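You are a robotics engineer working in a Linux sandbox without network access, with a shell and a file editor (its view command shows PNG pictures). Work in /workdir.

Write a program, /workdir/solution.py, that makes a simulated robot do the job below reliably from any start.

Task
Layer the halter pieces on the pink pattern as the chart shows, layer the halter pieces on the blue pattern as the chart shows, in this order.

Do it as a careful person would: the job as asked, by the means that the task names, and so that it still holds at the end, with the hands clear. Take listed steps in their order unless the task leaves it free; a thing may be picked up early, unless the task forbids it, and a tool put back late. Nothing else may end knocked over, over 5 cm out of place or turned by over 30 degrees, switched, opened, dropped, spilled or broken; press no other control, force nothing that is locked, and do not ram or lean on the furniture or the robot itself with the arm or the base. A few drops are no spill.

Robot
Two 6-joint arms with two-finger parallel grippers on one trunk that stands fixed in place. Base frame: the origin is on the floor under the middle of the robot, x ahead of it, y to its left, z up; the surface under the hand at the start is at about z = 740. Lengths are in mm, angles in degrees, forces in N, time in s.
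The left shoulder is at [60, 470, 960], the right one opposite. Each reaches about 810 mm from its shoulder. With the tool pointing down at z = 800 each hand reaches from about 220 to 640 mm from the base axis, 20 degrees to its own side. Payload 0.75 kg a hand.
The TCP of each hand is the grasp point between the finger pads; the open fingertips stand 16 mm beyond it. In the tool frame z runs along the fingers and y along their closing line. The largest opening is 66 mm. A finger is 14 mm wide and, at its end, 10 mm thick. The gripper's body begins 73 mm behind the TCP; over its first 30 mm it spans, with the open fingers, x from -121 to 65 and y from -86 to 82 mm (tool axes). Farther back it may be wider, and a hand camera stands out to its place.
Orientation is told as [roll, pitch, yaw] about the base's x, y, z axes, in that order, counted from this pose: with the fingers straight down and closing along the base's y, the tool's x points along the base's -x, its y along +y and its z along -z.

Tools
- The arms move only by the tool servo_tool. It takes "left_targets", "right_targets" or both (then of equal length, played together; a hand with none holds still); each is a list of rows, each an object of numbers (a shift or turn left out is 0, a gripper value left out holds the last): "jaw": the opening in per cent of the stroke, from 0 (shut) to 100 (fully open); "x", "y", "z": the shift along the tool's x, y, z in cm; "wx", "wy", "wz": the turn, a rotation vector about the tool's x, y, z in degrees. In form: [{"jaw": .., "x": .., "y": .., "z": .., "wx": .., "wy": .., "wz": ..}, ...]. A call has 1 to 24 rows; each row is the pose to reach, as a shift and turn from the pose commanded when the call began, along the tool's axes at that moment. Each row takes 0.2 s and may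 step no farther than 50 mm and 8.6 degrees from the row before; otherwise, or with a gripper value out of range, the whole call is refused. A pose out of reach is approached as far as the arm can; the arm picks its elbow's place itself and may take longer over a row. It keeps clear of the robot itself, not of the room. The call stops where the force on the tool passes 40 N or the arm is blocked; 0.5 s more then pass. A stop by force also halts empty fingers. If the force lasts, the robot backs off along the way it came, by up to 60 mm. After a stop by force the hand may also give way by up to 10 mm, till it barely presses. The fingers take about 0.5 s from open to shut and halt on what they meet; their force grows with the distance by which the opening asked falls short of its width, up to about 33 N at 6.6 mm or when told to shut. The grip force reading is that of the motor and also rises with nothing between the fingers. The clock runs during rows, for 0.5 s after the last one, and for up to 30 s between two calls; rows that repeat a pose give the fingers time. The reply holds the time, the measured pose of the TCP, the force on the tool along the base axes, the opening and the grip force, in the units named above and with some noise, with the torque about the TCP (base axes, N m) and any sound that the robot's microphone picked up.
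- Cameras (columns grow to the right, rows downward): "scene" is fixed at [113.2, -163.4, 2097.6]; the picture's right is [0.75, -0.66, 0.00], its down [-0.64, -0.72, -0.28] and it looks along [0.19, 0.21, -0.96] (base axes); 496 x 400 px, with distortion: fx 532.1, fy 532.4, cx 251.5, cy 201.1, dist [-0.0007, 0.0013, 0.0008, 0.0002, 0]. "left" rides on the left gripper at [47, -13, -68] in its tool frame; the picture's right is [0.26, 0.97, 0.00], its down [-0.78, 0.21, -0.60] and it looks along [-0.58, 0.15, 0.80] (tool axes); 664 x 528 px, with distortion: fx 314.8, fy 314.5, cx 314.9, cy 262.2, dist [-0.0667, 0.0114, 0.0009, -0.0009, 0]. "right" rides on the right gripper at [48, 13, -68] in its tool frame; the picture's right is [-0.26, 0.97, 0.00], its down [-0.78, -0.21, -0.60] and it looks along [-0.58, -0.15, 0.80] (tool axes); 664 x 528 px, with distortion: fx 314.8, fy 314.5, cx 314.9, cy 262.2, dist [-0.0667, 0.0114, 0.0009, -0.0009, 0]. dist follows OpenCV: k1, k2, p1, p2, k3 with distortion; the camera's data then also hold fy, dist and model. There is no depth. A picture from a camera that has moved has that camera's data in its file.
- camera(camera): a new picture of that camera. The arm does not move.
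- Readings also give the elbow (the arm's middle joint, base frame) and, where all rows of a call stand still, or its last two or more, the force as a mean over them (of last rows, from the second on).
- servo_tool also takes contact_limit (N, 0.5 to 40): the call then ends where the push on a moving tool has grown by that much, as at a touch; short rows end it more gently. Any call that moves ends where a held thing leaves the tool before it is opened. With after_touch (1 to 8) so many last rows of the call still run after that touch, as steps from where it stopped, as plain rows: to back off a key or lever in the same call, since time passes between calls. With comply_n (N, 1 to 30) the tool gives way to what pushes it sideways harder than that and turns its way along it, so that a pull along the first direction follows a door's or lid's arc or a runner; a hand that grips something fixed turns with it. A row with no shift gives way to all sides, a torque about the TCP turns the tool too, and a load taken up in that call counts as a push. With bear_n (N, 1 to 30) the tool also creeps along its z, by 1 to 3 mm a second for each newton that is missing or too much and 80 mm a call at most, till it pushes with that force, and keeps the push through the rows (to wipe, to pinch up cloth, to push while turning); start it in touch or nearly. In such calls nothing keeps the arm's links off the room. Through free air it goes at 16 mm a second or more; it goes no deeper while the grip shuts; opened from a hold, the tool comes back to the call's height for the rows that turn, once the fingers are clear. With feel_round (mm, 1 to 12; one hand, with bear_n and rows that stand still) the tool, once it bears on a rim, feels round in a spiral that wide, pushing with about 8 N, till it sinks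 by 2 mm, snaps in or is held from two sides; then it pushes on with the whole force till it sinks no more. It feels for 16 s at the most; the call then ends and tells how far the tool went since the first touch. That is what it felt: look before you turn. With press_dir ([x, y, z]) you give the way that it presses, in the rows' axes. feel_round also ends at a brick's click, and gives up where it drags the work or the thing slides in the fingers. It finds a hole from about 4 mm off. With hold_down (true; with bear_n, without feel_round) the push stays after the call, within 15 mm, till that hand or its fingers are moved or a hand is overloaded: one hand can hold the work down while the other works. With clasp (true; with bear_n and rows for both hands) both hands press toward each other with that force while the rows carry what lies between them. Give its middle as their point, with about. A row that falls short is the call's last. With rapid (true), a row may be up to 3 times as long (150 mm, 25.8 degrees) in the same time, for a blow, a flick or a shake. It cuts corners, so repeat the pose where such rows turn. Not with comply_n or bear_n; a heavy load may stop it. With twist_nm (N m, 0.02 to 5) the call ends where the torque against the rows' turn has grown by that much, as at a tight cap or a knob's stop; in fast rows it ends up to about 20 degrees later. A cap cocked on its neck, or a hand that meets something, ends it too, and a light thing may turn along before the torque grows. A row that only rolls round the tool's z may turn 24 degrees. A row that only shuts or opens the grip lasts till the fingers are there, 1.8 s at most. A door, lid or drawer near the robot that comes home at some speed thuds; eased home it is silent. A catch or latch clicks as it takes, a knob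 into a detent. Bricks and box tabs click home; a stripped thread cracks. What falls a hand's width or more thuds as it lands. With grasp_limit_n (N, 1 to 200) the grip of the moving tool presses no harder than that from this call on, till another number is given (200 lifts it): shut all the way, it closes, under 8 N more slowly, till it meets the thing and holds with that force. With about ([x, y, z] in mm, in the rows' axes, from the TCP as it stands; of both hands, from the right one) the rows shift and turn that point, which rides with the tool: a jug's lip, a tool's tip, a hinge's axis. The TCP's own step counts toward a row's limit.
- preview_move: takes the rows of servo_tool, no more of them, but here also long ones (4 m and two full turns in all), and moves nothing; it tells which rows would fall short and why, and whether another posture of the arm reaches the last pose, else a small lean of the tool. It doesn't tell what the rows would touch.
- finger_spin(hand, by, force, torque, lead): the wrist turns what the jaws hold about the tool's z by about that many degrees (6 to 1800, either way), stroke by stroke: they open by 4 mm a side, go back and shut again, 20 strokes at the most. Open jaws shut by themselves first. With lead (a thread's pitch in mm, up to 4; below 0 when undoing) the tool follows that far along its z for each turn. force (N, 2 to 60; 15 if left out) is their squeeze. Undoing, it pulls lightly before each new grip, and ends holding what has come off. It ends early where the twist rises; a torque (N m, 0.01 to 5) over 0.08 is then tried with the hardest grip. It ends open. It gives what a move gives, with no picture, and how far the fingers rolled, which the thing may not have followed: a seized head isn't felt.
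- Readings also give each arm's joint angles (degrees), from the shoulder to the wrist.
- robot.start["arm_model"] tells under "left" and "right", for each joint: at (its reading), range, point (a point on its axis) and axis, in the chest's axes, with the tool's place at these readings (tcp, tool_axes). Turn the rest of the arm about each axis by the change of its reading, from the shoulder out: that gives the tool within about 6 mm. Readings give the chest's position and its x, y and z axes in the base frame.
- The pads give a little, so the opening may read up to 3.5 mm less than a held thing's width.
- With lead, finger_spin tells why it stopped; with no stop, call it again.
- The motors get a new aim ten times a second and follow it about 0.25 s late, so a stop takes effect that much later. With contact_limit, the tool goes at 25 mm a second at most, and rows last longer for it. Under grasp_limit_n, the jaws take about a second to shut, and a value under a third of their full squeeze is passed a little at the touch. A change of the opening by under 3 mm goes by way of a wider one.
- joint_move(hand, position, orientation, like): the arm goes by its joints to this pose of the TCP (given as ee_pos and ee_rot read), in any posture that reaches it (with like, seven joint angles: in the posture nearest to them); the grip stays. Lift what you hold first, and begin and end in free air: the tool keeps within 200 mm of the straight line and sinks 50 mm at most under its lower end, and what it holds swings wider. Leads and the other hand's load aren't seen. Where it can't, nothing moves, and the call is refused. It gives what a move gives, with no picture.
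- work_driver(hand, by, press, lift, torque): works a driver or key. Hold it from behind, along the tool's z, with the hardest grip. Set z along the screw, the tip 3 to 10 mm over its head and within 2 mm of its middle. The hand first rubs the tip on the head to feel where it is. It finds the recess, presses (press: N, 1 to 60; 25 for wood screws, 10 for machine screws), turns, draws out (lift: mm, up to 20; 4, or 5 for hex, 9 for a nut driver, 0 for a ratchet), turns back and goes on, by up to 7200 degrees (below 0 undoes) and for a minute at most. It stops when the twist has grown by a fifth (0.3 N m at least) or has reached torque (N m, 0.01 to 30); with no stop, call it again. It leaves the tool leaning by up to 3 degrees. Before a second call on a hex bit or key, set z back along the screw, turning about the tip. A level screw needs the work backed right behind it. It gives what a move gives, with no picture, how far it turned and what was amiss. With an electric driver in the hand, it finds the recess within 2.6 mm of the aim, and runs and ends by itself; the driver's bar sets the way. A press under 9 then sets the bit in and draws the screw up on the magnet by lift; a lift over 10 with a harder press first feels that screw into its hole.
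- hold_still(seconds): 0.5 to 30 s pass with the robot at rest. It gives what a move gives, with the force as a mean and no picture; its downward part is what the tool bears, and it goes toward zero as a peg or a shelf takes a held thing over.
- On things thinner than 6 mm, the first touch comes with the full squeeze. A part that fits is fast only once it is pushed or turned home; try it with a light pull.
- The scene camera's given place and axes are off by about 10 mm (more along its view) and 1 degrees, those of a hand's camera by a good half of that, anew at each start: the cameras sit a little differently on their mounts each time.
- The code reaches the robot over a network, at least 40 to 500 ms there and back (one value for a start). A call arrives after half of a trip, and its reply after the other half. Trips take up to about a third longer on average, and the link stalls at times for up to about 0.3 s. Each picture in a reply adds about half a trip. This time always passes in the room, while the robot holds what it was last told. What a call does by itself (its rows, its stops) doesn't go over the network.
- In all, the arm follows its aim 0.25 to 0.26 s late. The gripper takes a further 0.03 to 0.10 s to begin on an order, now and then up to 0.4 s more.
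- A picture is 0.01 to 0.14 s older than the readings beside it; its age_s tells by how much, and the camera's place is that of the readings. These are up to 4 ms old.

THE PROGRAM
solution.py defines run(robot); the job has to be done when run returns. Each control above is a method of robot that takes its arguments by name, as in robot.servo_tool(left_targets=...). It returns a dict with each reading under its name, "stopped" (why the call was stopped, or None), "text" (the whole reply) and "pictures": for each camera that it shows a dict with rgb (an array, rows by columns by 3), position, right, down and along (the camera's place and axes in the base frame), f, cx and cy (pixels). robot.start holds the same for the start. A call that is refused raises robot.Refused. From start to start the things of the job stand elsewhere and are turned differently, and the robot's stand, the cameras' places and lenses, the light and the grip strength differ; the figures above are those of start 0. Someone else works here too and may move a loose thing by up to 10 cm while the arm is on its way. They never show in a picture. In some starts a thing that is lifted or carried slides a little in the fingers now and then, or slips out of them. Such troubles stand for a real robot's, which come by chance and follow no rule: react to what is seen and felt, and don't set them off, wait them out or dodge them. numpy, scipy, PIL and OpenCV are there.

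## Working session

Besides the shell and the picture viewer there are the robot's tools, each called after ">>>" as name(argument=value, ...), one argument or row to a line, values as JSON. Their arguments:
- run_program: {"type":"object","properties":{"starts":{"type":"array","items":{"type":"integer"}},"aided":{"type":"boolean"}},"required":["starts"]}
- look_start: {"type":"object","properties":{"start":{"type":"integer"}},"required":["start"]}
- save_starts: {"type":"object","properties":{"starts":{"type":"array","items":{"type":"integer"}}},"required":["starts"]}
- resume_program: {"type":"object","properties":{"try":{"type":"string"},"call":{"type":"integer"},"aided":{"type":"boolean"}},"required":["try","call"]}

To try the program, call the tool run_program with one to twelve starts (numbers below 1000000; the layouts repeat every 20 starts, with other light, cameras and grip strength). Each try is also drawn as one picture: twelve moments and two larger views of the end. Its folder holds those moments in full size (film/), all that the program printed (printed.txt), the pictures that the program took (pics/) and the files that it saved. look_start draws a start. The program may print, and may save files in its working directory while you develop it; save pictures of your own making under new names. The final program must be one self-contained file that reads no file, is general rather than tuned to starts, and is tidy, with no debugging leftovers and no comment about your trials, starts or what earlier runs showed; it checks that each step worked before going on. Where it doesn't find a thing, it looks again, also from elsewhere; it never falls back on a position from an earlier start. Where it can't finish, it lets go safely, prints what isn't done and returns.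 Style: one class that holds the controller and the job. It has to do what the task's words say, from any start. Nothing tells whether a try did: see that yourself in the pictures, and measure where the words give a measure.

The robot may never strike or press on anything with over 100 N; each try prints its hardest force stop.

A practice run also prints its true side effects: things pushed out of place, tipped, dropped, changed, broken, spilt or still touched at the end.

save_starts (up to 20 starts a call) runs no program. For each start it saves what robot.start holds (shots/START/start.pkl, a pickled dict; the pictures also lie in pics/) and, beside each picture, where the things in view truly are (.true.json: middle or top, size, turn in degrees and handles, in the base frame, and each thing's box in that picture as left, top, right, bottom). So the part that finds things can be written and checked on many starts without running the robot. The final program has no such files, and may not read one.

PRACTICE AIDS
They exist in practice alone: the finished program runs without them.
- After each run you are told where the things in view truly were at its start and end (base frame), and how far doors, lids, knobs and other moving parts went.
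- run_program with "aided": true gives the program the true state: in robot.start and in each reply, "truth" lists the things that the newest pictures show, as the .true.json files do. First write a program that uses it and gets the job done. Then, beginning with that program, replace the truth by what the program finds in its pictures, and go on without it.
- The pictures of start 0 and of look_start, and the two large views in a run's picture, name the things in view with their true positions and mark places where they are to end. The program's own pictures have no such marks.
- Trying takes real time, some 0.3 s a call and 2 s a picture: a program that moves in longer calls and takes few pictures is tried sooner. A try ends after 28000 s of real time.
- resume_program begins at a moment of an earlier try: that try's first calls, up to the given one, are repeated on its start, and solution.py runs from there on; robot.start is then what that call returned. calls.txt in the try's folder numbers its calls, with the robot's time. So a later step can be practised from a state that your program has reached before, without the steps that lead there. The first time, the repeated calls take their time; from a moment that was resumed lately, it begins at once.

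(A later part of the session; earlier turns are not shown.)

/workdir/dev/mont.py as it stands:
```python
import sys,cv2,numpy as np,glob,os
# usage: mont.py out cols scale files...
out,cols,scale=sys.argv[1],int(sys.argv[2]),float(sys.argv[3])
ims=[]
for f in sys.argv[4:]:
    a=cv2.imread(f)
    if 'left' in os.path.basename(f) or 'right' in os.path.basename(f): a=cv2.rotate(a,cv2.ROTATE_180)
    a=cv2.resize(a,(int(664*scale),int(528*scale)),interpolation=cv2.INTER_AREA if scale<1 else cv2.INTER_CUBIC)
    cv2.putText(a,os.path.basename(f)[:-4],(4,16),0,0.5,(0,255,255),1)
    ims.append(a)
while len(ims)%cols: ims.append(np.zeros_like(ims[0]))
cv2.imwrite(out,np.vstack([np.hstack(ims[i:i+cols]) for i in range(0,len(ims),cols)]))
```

View /workdir/tmp/a.png

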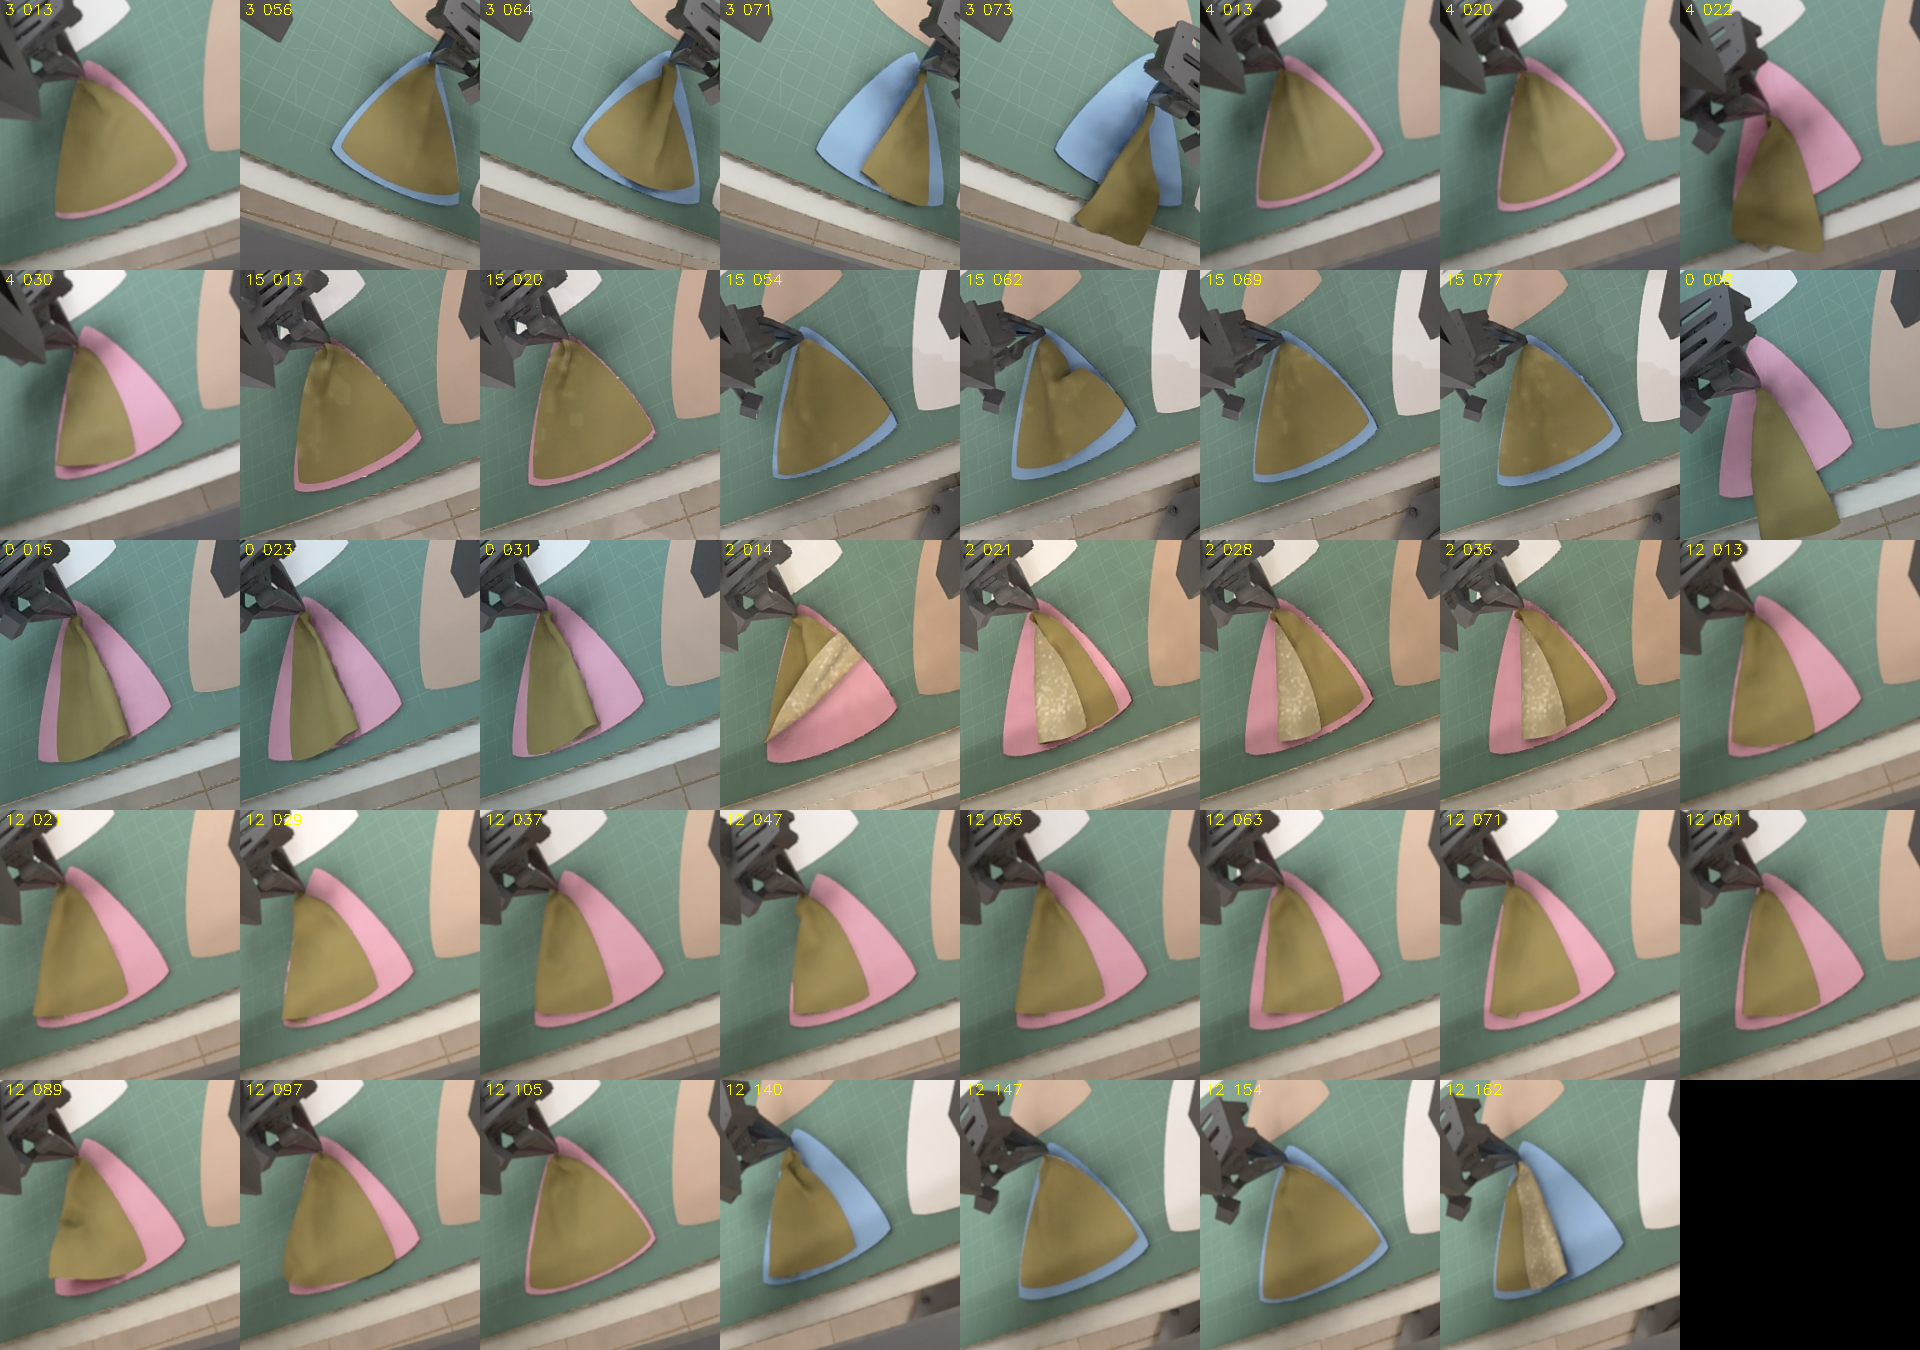

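```bash
cd /workdir && grep -il corner runs/*/solution.py | tr '\n' ' '; echo; for f in dev/e*.py; do echo "$f $(grep -ic corner $f) $(head -2 $f | tr '\n' ' ' | cut -c1-150)"; done; for r in 009_start1 010_start1 011_start1 012_start1 013_start1 014_start1 015_start4 016_start5 017_start4 018_start1; do echo "== $r: $(ls runs/$r | grep png | wc -l)"; cat runs/$r/log.txt runs/$r/printed.txt 2>/dev/null | head -7 | cut -c1-150; done
```

```text
runs/005_start2/solution.py runs/006_start2/solution.py runs/007_start2/solution.py runs/008_start2/solution.py runs/008_start22/solution.py runs/008_start42/solution.py runs/008_start7/solution.py runs/009_start1/solution.py runs/009_start3/solution.py runs/009_start4/solution.py runs/009_start5/solution.py runs/009_start6/solution.py runs/009_start8/solution.py runs/010_start1/solution.py runs/010_start3/solution.py runs/010_start4/solution.py runs/010_start5/solution.py runs/010_start6/solution.py runs/011_start1/solution.py runs/011_start3/solution.py runs/011_start4/solution.py runs/012_start1/solution.py runs/012_start3/solution.py runs/012_start4/solution.py runs/012_start5/solution.py runs/013_start1/solution.py runs/013_start3/solution.py runs/013_start4/solution.py runs/013_start5/solution.py runs/014_start1/solution.py runs/014_start3/solution.py runs/014_start4/solution.py runs/014_start5/solution.py runs/015_start10/solution.py runs/015_start4/solution.py runs/015_start5/solution.py runs/015_start6/solution.py runs/015_start8/solution.py runs/015_start9/solution.py runs/016_start5/solution.py runs/016_start6/solution.py runs/017_start10/solution.py runs/017_start4/solution.py runs/017_start5/solution.py runs/017_start6/solution.py runs/017_start8/solution.py runs/017_start9/solution.py runs/018_start1/solution.py runs/018_start10/solution.py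 runs/018_start3/solution.py runs/018_start4/solution.py runs/018_start5/solution.py runs/018_start6/solution.py runs/018_start8/solution.py runs/018_start9/solution.py runs/019_start15/solution.py runs/019_start3/solution.py runs/019_start4/solution.py runs/019_start5/solution.py runs/019_start6/solution.py runs/019_start8/solution.py runs/020_start3/solution.py runs/020_start4/solution.py runs/020_start5/solution.py runs/020_start6/solution.py runs/020_start8/solution.py runs/020_start9/solution.py runs/021_start0/solution.py runs/021_start1/solution.py runs/021_start15/solution.py runs/021_start16/solution.py runs/021_start2/solution.py runs/021_start3/solution.py runs/021_start4/solution.py runs/021_start5/solution.py runs/022_start0/solution.py runs/022_start1/solution.py runs/022_start12/solution.py runs/022_start15/solution.py runs/022_start16/solution.py runs/022_start2/solution.py runs/022_start3/solution.py runs/022_start4/solution.py 
dev/e1.py 0 def run(robot):     b = B(robot); h='left' 
dev/e10.py 0 import re def standmap(s): 
dev/e11.py 0 def experiment(robot):     s = X(Spy(robot)); rng = np.random.default_rng(int(robot.start['pictures']['left']['rgb'].sum())) 
dev/e12.py 0 def experiment(robot):     s = X(Spy(robot)); rng = np.random.default_rng(int(robot.start['pictures']['left']['rgb'].sum())) 
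dev/e13.py 0 END = ((104, 0, 46, 0, 0), (130, 0, 20, 0, 0), (144, 0, 5, 0, 0)) S = dict( 
dev/e14.py 1 U = lambda a: np.array([np.cos(a), np.sin(a)]) HEAD = D([0, 122.2, -122.2]); REACH = [92, 86.3, 86.3] 
dev/e15.py 2 G = dict(  A=((-30, 872), (-18, 835), (5, 795), (40, 780)), 
dev/e16.py 1 def experiment(robot):     import traceback 
dev/e17.py 1 def experiment(robot):     import traceback 
dev/e2.py 0 def run(robot):     b = B(robot); log=[] 
dev/e3.py 1 def run(robot):     s = X(robot); L, Rr = s.arms['left'], s.arms['right'] 
dev/e4.py 1 def run(robot):     s = X(robot); L, Rr = s.arms['left'], s.arms['right'] 
dev/e5.py 0 def run(robot):     s = X(Spy(robot)); L, Rr = s.arms['left'], s.arms['right'] 
dev/e6.py 2 def run(robot):     s = X(Spy(robot)); L, Rr = s.arms['left'], s.arms['right'] 
dev/e7.py 2 def experiment(robot):     s = X(Spy(robot)); L, Rr = s.arms['left'], s.arms['right'] 
dev/e8.py 0 def experiment(robot):     s = X(Spy(robot)); L, Rr = s.arms['left'], s.arms['right'] 
dev/e9.py 0 def experiment(robot):     s = X(Spy(robot)); L, Rr = s.arms['left'], s.arms['right']; print(np.degrees(L.limits).tolist()) 
== 009_start1: 4
  piece [309.6 314. ] -180.0 (np.int64(89), np.int64(89)) top 750.0
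== pinch gold 0 w 32 tail 8 F 3
  touch 754.1:4.8 750.8:4.5 750.2:5.7 749.1:7.5 749.1:8.1 xy [ 1.8 -1.7]
   text time_s: 42.9 left_ee_pos: [367.1, 363.4, 766.3] left_ee_rot: [0.7, -1.8, -3.9] left_wrist_force: [1.7, -1.2, 2.2] left_mean force: [-2.71, 1.7
  shut ['0.9s 2.0mm 33.1N', '0.9s 2.0mm 32.3N']
  lifted   t=45 l tip [363.4 365.  770.1] miss [ 3.6 -1.7  5.9] Fz -6.9 open 2.0 32.9 
== peel H 60 sweep True
== 010_start1: 15
  piece [309.7 314. ] 180.0 (np.int64(88), np.int64(88)) top 750.0
   sink 750.9:6 750.8:6 750.7:6 xy [-0.7  0.8]
   sink 750.7:6 750.4:7 750.1:12 750.0:12 749.8:18 xy [0.2 1.2]
LEVEL gold 750.7 -0.8
   sink 752.2:3 752.4:2 xy [-2.7  1.3]
TEST gold w 28 tail 14 h 1.3 1.8 to 1.0 | 0.0 (0.0, 24.4) up [750.0] after 750.0 
   sink 752.6:6 751.9:6 xy [-0.4  0.6]
== 011_start1: 17
  piece [309.6 314.1] -180.0 (np.int64(88), np.int64(88)) top 750.0
   land 750.3:7 749.3:7 749.1:10 749.0:16 xy [-0.4 -0.2]
   T gold24shut gold [327, 317, 754] [[357, 247, 750], [379, 278, 750], [367, 386, 750], [241, 318, 751]] 765.0
TEST gold st 24 (3.5, 4.7) 3.5 
   T goldhang gold [411, 319, 873] [[391, 289, 817], [450, 333, 834], [401, 361, 830], [355, 319, 903]] 914.0
  down     t=53 l tip [261.2 309.9 756.8] miss [ 2.6 -4.2  4.9] Fz 6.5 open 3.5 4.3 
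   T golddown gold [321, 310, 765] [[324, 267, 756], [373, 293, 766], [362, 339, 755], [244, 313, 758]] 786.0
== 012_start1: 8
[[-175.0, 175.0], [-104.0, 70.0], [2.0, 178.0], [-175.0, 175.0], [-105.00000000000001, 126.0], [-175.0, 175.0]]
  piece [309.6 314. ] 179.9 (np.int64(88), np.int64(88)) top 750.0
   land 751.4:7 749.2:8 749.1:10 749.1:16 xy [ 0.4 -0.9]
  GRIPSTOP 1.6 [240.1 313.6 749.1] stopped in row 1 (left hand): the force on the tool passed its limit at 40 N (the readings are from after the stop)
PINCH st 5 [-5.5  0.6] slow False 1.9 (1.6, 32.8) 1.6 
   T goldhang gold [272, 140, 849] [[249, 82, 804], [285, 114, 797], [252, 196, 799], [251, 196, 807]] 914.0
  hang     t=47 l tip [239.8 140.9 899.8] miss [-0.8 -0.1 -3.3] Fz -3.5 open 1.6 32.9 
== 013_start1: 2
start 1
left hand would fall short: row 10, 11, 12, 13, 14, 15, 16, 17, 18, 19, 20, 21, 22, 23, 24 (row 10: the arm would meet the robot's body; short by 7.0 
y 0 yaw 0 tilt 0 ['196+7', '184+5', '<112', '<112', '<112']
y 0 yaw 0 tilt 15 ['178+8', '178+5', '<112', '<112', '<112']
y 0 yaw 0 tilt 30 ['172+6', '178+4', '160+9', '<112', '<112']
y 0 yaw 0 tilt 40 ['172+4', '178+3', '166+5', '<112', '<112']
y 0 yaw 0 tilt -15 ['252+7', '196+4', '<156', '<156', '<156']
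== 014_start1: 15
start 1
  pattern [309.4 140.5] -0.1 70 70 true [312. 143.]
   land 750.0:4 749.1:7 749.0:10 xy [-0.7  0.4]
  shut     t=36 l tip [530.8 317.3 749.2] miss [1.5 3.8 3.5] Fz 11.5 open 4.5 11.3 
   T cupshut tria [481, 317, 765] [[454 266 751] [538 319 753] [454 365 751] [442 345 753]] 781.0
   T cupshut tria [476, -376, 763] [[457 -425 751] [540 -376 751] [443 -325 751] [441 -422 751]] 777.0
  up       t=40 l tip [529.5 312.8 858.4] miss [ 0.1 -0.7 -0.6] Fz -7.5 open 4.3 11.1 
== 015_start4: 21
  piece [312.1 312.7] 180.0 100 100 top 750.0
   land 752.4:15 xy [-0.7  0.9]
  GRIPSTOP 1.6 [239.6 314.  752.4] stopped in row 1 (left hand): the force on the tool passed its limit at 40 N (the readings are from after the stop)
PINCH st 3 [-2.4 -1.2] stops 1 (1.6, 24.1) 1.6 
R gold st3 at-2,-1 cock20 A stops1 w114/c+32,-45/b+24,-96 w111/c+33,-45/b+23,-97 w98/c+32,-64/b+28,-117 w100/c+33,-56/b+28,-109
  piece [488.2 139.2] -0.0 106 106 top 750.0
   land 751.0:9 751.1:10 751.0:12 xy [ 0.5 -1.2]
== 016_start5: 38
  piece [312.7 -27.9] -0.0 91 91 top 750.0
   land 750.0:4 749.2:7 749.2:10 xy [ 0.4 -0.1]
  GRIPSTOP 23.7 [381.8 -27.9 749.4] stopped in row 1 (right hand): the force on the tool passed its limit at 40 N (the readings are from after the sto
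PINCH st 7 [-6.2  0.1] stops 1 (1.5, 21.4) 1.5 
w127/c-28,-48/b-17,-100
slack (array([-84.4,  14.1,   9. ]), np.float64(124.85191228010886), np.float64(18.57723626861616))
w91/c-26,-51/b-32,-101
== 017_start4: 55
  piece [314.1 -27.6] 0.0 100 100 top 750.0
   land 749.0:5 748.9:8 xy [0.1 0.7]
PINCH st 7 [-6.3  1.4] stops 0 (1.4, 24.1) 1.6 
R lining 0 U4 w89 {'w': 88, 'z': 22, 'a': -89, 'l': -6}
R lining 0 U8 w82 {'w': 63, 'z': 22, 'a': -90, 'l': -8}
R lining 0 U5 w83 {'w': 71, 'z': 12, 'a': -91, 'l': -5}
R lining 0 U7 w82 {'w': 81, 'z': 18, 'a': -87, 'l': -23}
== 018_start1: 15
  pattern [309.3 140.5] -0.1 71 71 true [312. 143.]
===== pink gold var 0
   land 751.3:6 750.0:6 749.7:6 749.2:15 749.2:15 xy [-0.4 -1.2]
  GRIPSTOP 1.4 [241.4 314.8 749.3] stopped in row 1 (left hand): the force on the tool passed its limit at 40 N (the readings are from after the stop)
PINCH 0 [-6.8 -0.8] z 749.2 stops 1 1.4 tilt 0
  tow back len 107 Rmin 46 swing [ 0.  49.1]
   T over gold [355, 300, 756] [[360 217 750] [403 280 766] [371 354 763] [281 339 750]] 784.0
```

```bash
cd /workdir && cat dev/e14.py | cut -c1-260; for n in 1 3 4 5 6 8 9 10; do echo "== $n"; grep -v -e land -e GRIPSTOP runs/018_start$n/log.txt | cut -c1-170 | head -24; done
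```

```text
U = lambda a: np.array([np.cos(a), np.sin(a)])
HEAD = D([0, 122.2, -122.2]); REACH = [92, 86.3, 86.3]
def setback(h): return np.interp(h, [0, 10, 25, 50, 75, 100], [0, 0, 5, 21, 44, 78])
def centroid(pose): return np.r_[placed(WEIGHT_CENTRE, pose), pose[2]]
def hermite(a, b, lead=0, scale=1.15, n=200):
    e = b[:2] - lead*U(b[2]); d = np.linalg.norm(e - a[:2])*scale; t = np.linspace(0, 1, n)[:, None]
    p = (2*t**3 - 3*t**2 + 1)*a[:2] + (t**3 - 2*t**2 + t)*d*U(a[2]) + (3*t**2 - 2*t**3)*e + (t**3 - t**2)*d*U(b[2])
    if lead: p = np.vstack([p, e + np.linspace(0, lead, 20)[1:, None]*U(b[2])])
    g = np.gradient(p, axis=0); return p, np.unwrap(np.r_[a[2], np.arctan2(g[:, 1], g[:, 0])])[1:]
def lean(s, arm, p, yaw, prefer):
    b = np.arctan2(*(p[:2] - arm.points[1, :2])[::-1]); yaw = b + np.clip(wrap(yaw - b - arm.side*D(15)) + arm.side*D(15), -D(158), D(158))
    for d in D(np.arange(0, 45, 1.5)):
        for t in (prefer - d, prefer + d):
            if np.linalg.norm(p - 216*tool_axes(yaw, t)[:, 2] - arm.points[1]) < 583: return tool_axes(yaw, t)
    raise GiveUp(f'reach {p}')
def where(s, arm, name, near, z, tag):
    eye = raised(np.asarray(near) + [25, 0], 900)
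    s.move(arm, s.aimed(arm)[0]*[1, 1, 0] + [0, 0, 860], step=25, rest=0)
    yaw0 = np.arctan2(-s.aimed(arm)[1][0, 1], s.aimed(arm)[1][1, 1]); b = np.arctan2(*(eye[:2] - arm.points[1, :2])[::-1])
    yaw = 0.0 if np.linalg.norm(eye[:2] - arm.points[1, :2]) < 520 else b
    eye = raised(np.asarray(near) + 25*U(yaw), 900)
    s.move(arm, eye, lean(s, arm, eye, yaw, D(5)), jaw=STROKE, rest=2); v = s.look(arm); s.save(v.picture, arm.name, tag); s.tell(tag, ['piece', 'pattern', 'cup'])
    pickle.dump((v.picture, v.place, v.axes, s.robot.truth), open(f'v_{s.n-1:02d}_{tag}.pkl', 'wb'))
    t = min((x for x in s.robot.truth if name in x['name']), key=lambda x: np.linalg.norm(np.array(x['centre'][:2]) - near))
    c = np.array(t['centre'][:2]); best = None
    for q in np.array(t['corners'])[:, :2]:
        a0 = np.arctan2(*(q - c)[::-1])
        for a in (a0, a0 + D(122), a0 - D(122)):
            pose, miss = s.fit_outline(v, OUTLINE, np.r_[c + s.off - turned(WEIGHT_CENTRE, a), a], z, spans=(4, 2.5, 1.5, 1.5))
            if best is None or (np.abs(miss) < 0.7).sum() > best[0]: best = (np.abs(miss) < 0.7).sum(), np.isfinite(miss).sum(), pose
    s.fit = f"fit {best[0]}/{best[1]} top {t['top_z']}"; s.true = c + s.off
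    return centroid(best[2]), t['top_z']
def swing(s, arm, p, R):
    """to a pose, the wrist's roll going by way of the bearing"""
    def yaw(R): return np.arctan2(-R[0, 1], R[1, 1])
    a = s.aimed(arm); b = np.arctan2(*(p[:2] - arm.points[1, :2])[::-1]); y0, y1 = wrap(yaw(a[1]) - b), wrap(yaw(R) - b)
    if abs(y1 - y0) > 2.5: s.move(arm, (a[0] + p)/2, lean(s, arm, (a[0] + p)/2, b + (y0 + y1)/2, 0), rest=0)
    s.move(arm, p, R, rest=0)
def take(s, arm, c, k, trailing, tilt=0.0, st=7):
    phi = c[2] + HEAD[k]; g = c[:2] + (REACH[k] - st)*U(phi); R = lean(s, arm, raised(g, 750), phi + (0 if trailing else np.pi), tilt); h = arm.name
    swing(s, arm, raised(g, 850), R)
    for attempt in range(2):
        s.move(arm, raised(g, 789), R, jaw=48, rest=0); z = s.land(arm, g, R, 749); n = 0
        for i in range(5):
            s.grip(arm, [0], grasp_limit_n=200); n += bool(s.state['stopped'])
            if i and s.state[h+'_grasp_force'] > 14: break
        at = turned(s.tip_pose(arm)[0][:2] - c[:2], -phi) - [REACH[k], 0]
        stop = s.move(arm, raised(g, z+14), step=6, rest=1); o = s.state[h+'_opening']
        print('PINCH', k, at, 'z', round(z, 1), 'stops', n, o, 'tilt', round(np.degrees(np.arccos(-R[2, 2]))))
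        if o > 0.5 and not stop: return REACH[k] + at[0], np.arcsin(R[2, 0])*-1
        s.grip(arm, [50]); s.move(arm, raised(g, 790))
        g = g - 2*U(phi)
    raise GiveUp('pinch')
def pitch(R): return np.arctan2(R[2, 0], -R[2, 2])
def tow(s, arm, c, k, goal, r, h, trailing, tilt1, floor=749, lead=0, scale=1.15, tag='', down=True, axle=28):
    phi0, phi1 = c[2] + HEAD[k], goal[2] + HEAD[k]; off = 0 if trailing else np.pi; tilt0 = pitch(s.aimed(arm)[1])
    N, phi = hermite(np.r_[c[:2] - axle*U(phi0), phi0], np.r_[goal[:2] - axle*U(phi1), phi1], lead, scale)
    L = axle + r - setback(h); H = N + L*U(phi).T; run = np.r_[0, np.cumsum(np.hypot(np.linalg.norm(np.diff(H, axis=0), axis=1), 60*np.diff(phi)))]
    ix = np.searchsorted(run, np.linspace(0, run[-1] - 1e-6, int(run[-1]/10) + 2)); rows = []
    for i in ix:
        p = raised(H[i], 749 + h + (floor - 749)*min(1, 2*run[i]/run[-1])); rows.append((p, lean(s, arm, p, phi[i] + off, tilt0 + (tilt1 - tilt0)*min(1, 1.3*run[i]/run[-1]))))
    print('  tow', tag, 'len', int(np.linalg.norm(np.diff(N, axis=0), axis=1).sum()), 'Rmin', int(1/np.abs(np.diff(phi)/np.linalg.norm(np.diff(N, axis=0), axis=1)).max()), 'swing', np.degrees([phi.min() - phi[0], phi.max() - phi[0]]))
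    m = len(rows)*2//3
    s.curve(arm, rows[:m], step=11, rest=1); s.snap(arm.name, tag + 'mid'); s.snap('scene', tag + 'mid')
    s.curve(arm, rows[m:], step=11, rest=1)
    if down:
        p = raised(goal[:2] + r*U(phi1), floor + 5); s.curve(arm, [(p, lean(s, arm, p, phi[-1] + off, tilt1))], step=6, rest=2)
        print('  hand miss', turned((s.tip_pose(arm)[0] - p)[:2], -phi1), round((s.tip_pose(arm)[0] - p)[2], 1), 'open', s.state[arm.name + '_opening'])
        v = s.look(arm); s.save(v.picture, arm.name, tag + 'end'); s.tell(tag + 'end', ['piece']); pickle.dump((v.picture, v.place, v.axes, s.robot.truth, s.tip_pose(arm)), open(f'v_{s.n-1:02d}_{tag}end.pkl', 'wb'))
        s.grip(arm, [30]); s.move(arm, p + [0, 0, 40], step=12, rest=0)
    return phi[-1]
def result(s, arm, name, goal, k, z, tag):
    c, tz = where(s, arm, name, goal[:2], z, tag); phi = goal[2] + HEAD[k]
    print('RESULT', tag, 'along/left', turned(c[:2] - goal[:2], -phi), 'true', turned(s.true - goal[:2], -phi), 'ang', round(np.degrees(wrap(c[2] - goal[2])), 1), s.fit)
    if tz > z + 8: raise GiveUp('not flat')
    return c
def turn_over(s, arm, c, goal, h):
    r, _ = take(s, arm, c, 0, False); hinge = goal[:2] - 58*U(goal[2]); u = U(goal[2])
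    phi = tow(s, arm, c, 0, np.r_[hinge - 58*u, goal[2] + np.pi], r, h, False, 0.0, tag='back', down=False) + np.pi
    def at(x, z, t): p = raised(hinge + x*u, 749 + z); return p, lean(s, arm, p, phi, D(t))
    s.curve(arm, [at(-30, h + 8, 5), at(30, 62, 15), at(60, 45, 20), at(85, 28, 20)], step=10, rest=1); s.snap(arm.name, 'over', ['gold'])
    s.grip(arm, [50]); s.curve(arm, [at(115, 70, 0)], step=15, rest=0)
def experiment(robot):
    import traceback
    s = X(Spy(robot)); rng = np.random.default_rng(int(robot.start['pictures']['left']['rgb'].sum()))
    for arm, pat, n in ((s.arms['left'], 'pink', 0), (s.arms['right'], 'blue', 1)):
        P = np.array(s.T(pat)['centre'][:2]); s.calib(arm, P + [60, 60*arm.side]); pp, _ = s.locate(arm, pat, P, 753); s.off = pp[:2] - P
        target = centroid(pp); gateL = np.r_[target[:2] + [53, 158], D(32)]; gateR = np.r_[target[:2] + [53, -158], D(-32)]; floor = 753
        def final(name, c, k, scale=1.15, lead=20):
            h = rng.choice([14, 40]); print('final h', h)
            tr = not (n == 0 and k == 1); sg = -1 if tr else 1
            r, _ = take(s, arm, c, k, tr, D(15*sg) if c[0] < 320 else 0.0); tow(s, arm, c, k, target, r, h, tr, D(18*sg), floor, lead, scale, name + 'in'); result(s, arm, name, target, k, floor + 1.4, name + 'done')
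        def shift(name, c, k, goal, scale=1.15, trailing=True):
            h = rng.choice([20, 50]); print('shift h', h)
            r, _ = take(s, arm, c, k, trailing); tow(s, arm, c, k, goal, r, h, trailing, 0.0, 750, 0, scale, name + 'to'); return result(s, arm, name, goal, k, 751, name + 'gate')
        for name in ('gold', 'mesh', 'lining'):
            try:
                var = int(rng.integers(2)); print('=====', pat, name, 'var', var)
                c, _ = where(s, arm, name, np.array(s.T(name, n)['centre'][:2]), 751, name)
                if name == 'gold':
                    turn_over(s, arm, c, gateL, (60, 80)[var]); c = result(s, arm, name, gateL, 0, 751, 'flipped'); final(name, c, 2)
                elif (name, n) == ('mesh', 0):
                    if var: final(name, shift(name, c, 2, np.r_[target[:2] + [90, -145], 0]), 1)
                    else: final(name, shift(name, c, 1, gateL + [-10, 0, 0], 1.0, False), 2)
                elif (name, n) == ('lining', 1): final(name, shift(name, c, 1, gateL), 2)
                elif var: final(name, c, 1, 1.5, 10)
                else: final(name, shift(name, c, 0, np.r_[target[:2] + [75, -160], D(-10)]), 1)
            except Exception:
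                print(traceback.format_exc()[-200:]); s.grip(arm, [50]); arm.aim = arm.q; s.move(arm, s.aimed(arm)[0] + [20, 0, 60])
            floor += 1.4
        s.move(arm, s.aimed(arm)[0]*[1, 1, 0] + [0, 0, 900], rest=0); s.move(arm, [330, 400*arm.side, 930], tool_axes(0))
== 1
  pattern [309.3 140.5] -0.1 71 71 true [312. 143.]
===== pink gold var 0
PINCH 0 [-6.8 -0.8] z 749.2 stops 1 1.4 tilt 0
  tow back len 107 Rmin 46 swing [ 0.  49.1]
   T over gold [355, 300, 756] [[360 217 750] [403 280 766] [371 354 763] [281 339 750]] 784.0
   T flipped gold [359, 302, 750] [[354 220 750] [379 236 750] [436 352 750] [281 339 750]] 753.0
   T flipped lini [471, -203, 750] [[451 -270 750] [563 -203 750] [425 -131 750] [421 -270 750]] 750.0
RESULT flipped along/left [10.8 -4.3] true [ 9.8 -5. ] ang 0.9 fit 96/99 top 753.0
final h 14
PINCH 2 [-6.8 -0.9] z 749.3 stops 1 1.3 tilt 0
  tow goldin len 174 Rmin 206 swing [-32.9   0. ]
  hand miss [1.4 1.9] 0.1 open 1.3
   T goldinend gold [295, 142, 757] [[253 73 768] [383 142 754] [356 168 755] [246 207 754]] 770.0
   T goldinend gold [505, -30, 750] [[551 -103 750] [555 36 750] [525 37 750] [413 -30 750]] 750.0
   T golddone gold [295, 142, 757] [[252 72 774] [383 142 754] [365 161 756] [246 207 754]] 774.0
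RESULT golddone along/left [-1.4  4.2] true [0.9 0.5] ang 1.1 fit 52/91 top 774.0
^^^^^^^^^^^^^^^^^^^^^^^^^^^^^^^^^^^^^^^^^
  File "solution.py", line 726, in result
    if tz > z + 8: raise GiveUp('not flat')
                   ^^^^^^^^^^^^^^^^^^^^^^^^
<run_path>.GiveUp: not flat

===== pink mesh var 1
shift h 50
== 3
  pattern [310.  137.6] -0.0 77 78 true [312. 143.]
===== pink gold var 1
PINCH 0 [-7.3 -1.6] z 749.9 stops 1 2.1 tilt 0
  tow back len 107 Rmin 46 swing [ 0.  49.1]
   T over gold [380, 297, 759] [[389 218 753] [405 237 764] [397 352 758] [311 322 750]] 788.0
   T flipped gold [392, 299, 753] [[402 215 750] [454 357 773] [435 359 757] [311 322 750]] 775.0
RESULT flipped along/left [ 37.5 -25.9] true [ 36.3 -25. ] ang 9.3 fit 67/120 top 775.0
~^^^^^^^^^^^^^^^^^^^^^^^^^^^^^^^^^^^^^^^^
  File "solution.py", line 726, in result
    if tz > z + 8: raise GiveUp('not flat')
                   ^^^^^^^^^^^^^^^^^^^^^^^^
<run_path>.GiveUp: not flat

===== pink mesh var 0
shift h 50
PINCH 1 [-8.1 -2.2] z 750.0 stops 1 2.1 tilt 0
  tow meshto len 212 Rmin 117 swing [-5.  31.8]
  hand miss [-1.4  1.9] 3.5 open 2.1
   T meshtoend gold [392, 299, 753] [[402 215 750] [455 357 773] [435 359 757] [311 322 750]] 774.0
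   T meshtoend mesh [330, 296, 759] [[316 221 750] [368 255 763] [401 336 751] [261 334 758]] 777.0
   T meshtoend lini [471, -203, 750] [[451 -270 750] [563 -203 750] [425 -131 750] [421 -270 750]] 750.0
   T meshgate mesh [330, 298, 757] [[351 240 751] [401 336 751] [272 353 751] [313 226 750]] 774.0
RESULT meshgate along/left [5.8 7. ] true [5.9 6.2] ang 135.2 fit 25/95 top 774.0
^^^^^^^^^^^^^^^^^^^^^^^^^^^^^^^^^^^^^^^^^
== 4
  pattern [311.8 139.3] 0.0 83 83 true [312. 143.]
===== pink gold var 0
PINCH 0 [-6.9 -0.4] z 749.1 stops 1 2.2 tilt 0
  tow back len 107 Rmin 46 swing [ 0.  49.1]
   T over gold [363, 305, 756] [[374 223 750] [412 288 768] [366 359 761] [290 342 750]] 790.0
   T flipped gold [369, 309, 750] [[367 226 750] [392 243 750] [443 361 756] [290 342 750]] 758.0
   T flipped tria [476, 316, 763] [[444 265 751] [540 316 751] [458 364 751] [441 362 751]] 777.0
RESULT flipped along/left [22.9 -4.4] true [22.  -4.3] ang 2.9 fit 108/118 top 758.0
final h 40
PINCH 2 [-6.8  2.8] z 749.2 stops 1 1.8 tilt 0
  tow goldin len 184 Rmin 196 swing [-34.8   0. ]
  hand miss [-0.7  0.8] 0.6 open 1.5
   T goldinend gold [296, 147, 757] [[254 76 769] [383 146 755] [312 200 759] [248 214 754]] 771.0
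   T goldinend lini [471, -203, 750] [[451 -270 750] [563 -203 750] [425 -131 750] [421 -270 750]] 750.0
   T golddone gold [296, 147, 757] [[253 75 771] [383 146 755] [366 164 756] [248 214 754]] 773.0
RESULT golddone along/left [-5.4 -0.1] true [-3.9 -1.3] ang 122.2 fit 47/120 top 773.0
^^^^^^^^^^^^^^^^^^^^^^^^^^^^^^^^^^^^^^^^^
  File "solution.py", line 726, in result
    if tz > z + 8: raise GiveUp('not flat')
                   ^^^^^^^^^^^^^^^^^^^^^^^^
<run_path>.GiveUp: not flat

===== pink mesh var 0
shift h 50
== 5
  pattern [313.4 144. ] -0.1 74 74 true [312. 143.]
===== pink gold var 0
PINCH 0 [-8.1 -1.9] z 750.3 stops 1 3.0 tilt 0
  tow back len 107 Rmin 46 swing [ 0.  49.1]
   T over gold [361, 308, 756] [[368 226 750] [412 290 759] [365 360 764] [290 349 750]] 784.0
   T flipped gold [367, 312, 750] [[361 230 750] [387 245 750] [443 361 758] [290 349 750]] 759.0
RESULT flipped along/left [23.  -0.9] true [21.9 -0.8] ang 0.1 fit 109/120 top 759.0
final h 40
PINCH 2 [-4.5  3.6] z 750.0 stops 1 1.6 tilt 0
  tow goldin len 186 Rmin 230 swing [-32.   0.]
  hand miss [ 0.3 -1. ] -1.5 open 1.2
   T goldinend gold [294, 145, 756] [[251 74 760] [384 141 756] [287 206 754] [245 209 754]] 767.0
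   T golddone gold [294, 145, 756] [[250 74 765] [384 141 756] [287 206 754] [245 209 754]] 769.0
RESULT golddone along/left [-3. -1.] true [-1.1 -1.9] ang -0.2 fit 61/94 top 769.0
^^^^^^^^^^^^^^^^^^^^^^^^^^^^^^^^^^^^^^^^^
  File "solution.py", line 726, in result
    if tz > z + 8: raise GiveUp('not flat')
                   ^^^^^^^^^^^^^^^^^^^^^^^^
<run_path>.GiveUp: not flat

===== pink mesh var 0
shift h 50
PINCH 1 [-14.9   0.6] z 750.8 stops 0 2.5 tilt 0
  tow meshto len 212 Rmin 118 swing [-4.9 31.9]
== 6
  pattern [310.1 143.1] -0.0 69 69 true [312. 143.]
===== pink gold var 0
PINCH 0 [-7.7 -1.1] z 749.3 stops 1 2.2 tilt 0
  tow back len 107 Rmin 46 swing [ 0.  49.1]
   T over gold [366, 304, 757] [[375 224 750] [412 276 756] [391 346 754] [299 344 750]] 783.0
   T flipped gold [372, 309, 751] [[361 232 750] [386 235 750] [446 359 762] [294 344 750]] 763.0
   T flipped tria [476, 316, 763] [[444 265 751] [540 316 751] [458 364 751] [441 362 751]] 777.0
RESULT flipped along/left [25.5 -5.5] true [24.6 -5.9] ang 1.8 fit 61/120 top 763.0
~^^^^^^^^^^^^^^^^^^^^^^^^^^^^^^^^^^^^^^^^
  File "solution.py", line 726, in result
    if tz > z + 8: raise GiveUp('not flat')
                   ^^^^^^^^^^^^^^^^^^^^^^^^
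<run_path>.GiveUp: not flat

===== pink mesh var 0
shift h 50
PINCH 1 [-10.3  -0.1] z 749.6 stops 1 1.8 tilt 0
  tow meshto len 212 Rmin 117 swing [-5.  31.8]
  hand miss [-2.1  0.7] 1.9 open 1.8
   T meshtoend gold [372, 309, 751] [[362 232 750] [386 235 750] [446 359 761] [293 344 750]] 762.0
   T meshtoend mesh [335, 300, 758] [[315 229 750] [404 313 753] [405 341 756] [264 335 761]] 777.0
   T meshtoend lini [471, -203, 750] [[451 -270 750] [563 -203 750] [425 -130 750] [421 -270 750]] 750.0
   T meshgate gold [372, 309, 751] [[362 232 750] [386 235 750] [446 359 761] [294 344 750]] 762.0
   T meshgate mesh [335, 299, 758] [[315 229 750] [411 332 755] [405 341 755] [259 323 757]] 777.0
== 8
  pattern [312.8 141. ] -0.0 72 72 true [312. 143.]
===== pink gold var 1
PINCH 0 [-7.8 -1.4] z 750.2 stops 1 1.8 tilt 0
  tow back len 107 Rmin 46 swing [ 0.  49.1]
   T over gold [352, 309, 756] [[354 226 750] [405 299 766] [343 362 762] [280 351 750]] 790.0
   T flipped gold [357, 312, 750] [[342 235 750] [367 237 750] [435 359 750] [280 351 750]] 753.0
RESULT flipped along/left [13.8  4.9] true [13.5  4.6] ang -1.4 fit 98/111 top 753.0
final h 14
PINCH 2 [-7.6  1. ] z 750.3 stops 0 1.9 tilt 0
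  tow goldin len 183 Rmin 204 swing [-30.6   0. ]
  hand miss [0.3 1.6] 1.0 open 1.9
   T goldinend gold [297, 142, 756] [[252 73 766] [387 139 754] [314 194 754] [248 206 754]] 769.0
   T goldinend mesh [471, 143, 750] [[451 76 750] [563 143 750] [425 216 750] [421 76 750]] 750.0
   T golddone gold [297, 142, 757] [[251 73 771] [387 139 754] [314 194 754] [248 206 754]] 771.0
RESULT golddone along/left [-1.4  4.3] true [-0.2  2.2] ang 1.6 fit 64/100 top 771.0
^^^^^^^^^^^^^^^^^^^^^^^^^^^^^^^^^^^^^^^^^
  File "solution.py", line 726, in result
    if tz > z + 8: raise GiveUp('not flat')
                   ^^^^^^^^^^^^^^^^^^^^^^^^
<run_path>.GiveUp: not flat

===== pink mesh var 1
shift h 20
PINCH 2 [-8.1 -0. ] z 750.5 stops 1 1.7 tilt 0
== 9
  pattern [311.6 139.7] -0.1 72 72 true [312. 143.]
===== pink gold var 1
PINCH 0 [-5.5 -8.3] z 748.9 stops 1 1.1 tilt 0
  tow back len 107 Rmin 46 swing [ 0.  49.1]
   T over gold [348, 297, 755] [[346 213 750] [401 285 765] [366 346 767] [277 341 750]] 787.0
   T flipped gold [351, 299, 750] [[340 217 750] [366 231 750] [432 343 751] [277 341 750]] 753.0
   T flipped lini [471, -203, 750] [[424 -276 750] [563 -203 750] [451 -136 750] [421 -137 750]] 750.0
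   T flipped tria [476, 316, 763] [[444 265 751] [540 316 751] [458 364 751] [441 362 751]] 777.0
RESULT flipped along/left [ 2.  -3.3] true [ 1.5 -3.3] ang -3.5 fit 88/91 top 753.0
final h 40
PINCH 2 [-7.1  0.9] z 749.2 stops 0 1.5 tilt 0
  tow goldin len 169 Rmin 172 swing [-28.5   0.4]
  hand miss [ 0.9 -0.2] 0.5 open 1.3
   T goldinend gold [294, 146, 757] [[253 74 762] [376 143 755] [370 160 754] [246 211 754]] 769.0
   T goldinend lini [471, -203, 750] [[451 -270 750] [563 -203 750] [425 -131 750] [421 -270 750]] 750.0
   T golddone gold [294, 146, 757] [[252 74 769] [376 143 755] [370 160 754] [246 211 754]] 774.0
RESULT golddone along/left [-3.9 -0.6] true [-2.  -2.4] ang 121.3 fit 43/92 top 774.0
^^^^^^^^^^^^^^^^^^^^^^^^^^^^^^^^^^^^^^^^^
  File "solution.py", line 726, in result
    if tz > z + 8: raise GiveUp('not flat')
                   ^^^^^^^^^^^^^^^^^^^^^^^^
<run_path>.GiveUp: not flat

===== pink mesh var 0
== 10
  pattern [310.1 141.2] -0.0 74 74 true [312. 143.]
===== pink gold var 0
PINCH 0 [-5.9 -1.2] z 748.1 stops 1 1.5 tilt 0
  tow back len 107 Rmin 46 swing [ 0.  49.1]
   T over gold [358, 302, 756] [[356 219 750] [405 278 764] [377 353 769] [288 347 750]] 787.0
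   T flipped gold [362, 304, 750] [[356 219 750] [434 323 756] [441 347 760] [288 347 750]] 761.0
   T flipped lini [471, -203, 750] [[451 -270 750] [563 -203 750] [425 -130 750] [421 -270 750]] 750.0
RESULT flipped along/left [14.7 -4.3] true [13.5 -4.9] ang -4.1 fit 111/114 top 761.0
~^^^^^^^^^^^^^^^^^^^^^^^^^^^^^^^^^^^^^^^^
  File "solution.py", line 726, in result
    if tz > z + 8: raise GiveUp('not flat')
                   ^^^^^^^^^^^^^^^^^^^^^^^^
<run_path>.GiveUp: not flat

===== pink mesh var 0
shift h 50
PINCH 1 [-10.8   2.1] z 748.8 stops 1 2.1 tilt 0
  tow meshto len 212 Rmin 117 swing [-5.  31.8]
  hand miss [-3.  -0.6] 2.3 open 2.1
   T meshtoend mesh [331, 303, 759] [[313 229 750] [383 288 752] [398 350 752] [265 337 768]] 783.0
   T meshgate mesh [330, 305, 758] [[313 229 750] [376 276 758] [400 349 752] [267 341 751]] 778.0
RESULT meshgate along/left [10.7  1.7] true [ 8.9 -0.1] ang 122.9 fit 41/88 top 778.0
^^^^^^^^^^^^^^^^^^^^^^^^^^^^^^^^^^^^^^^^^
  File "solution.py", line 726, in result
```

```bash
cd /workdir && python dev/mont.py tmp/a.png 5 0.6 runs/018_start{1,4,5,8,9}/x_*goldinend*png runs/018_start{1,4,5,8,9}/x_*golddone*png  $(ls runs/022_start3/x_*donegold* runs/022_start15/x_*donegold* runs/022_start12/x_*donegold* | grep png | sed -n '1,2p;5p;6p;7p')
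```

```text
(no output)
```

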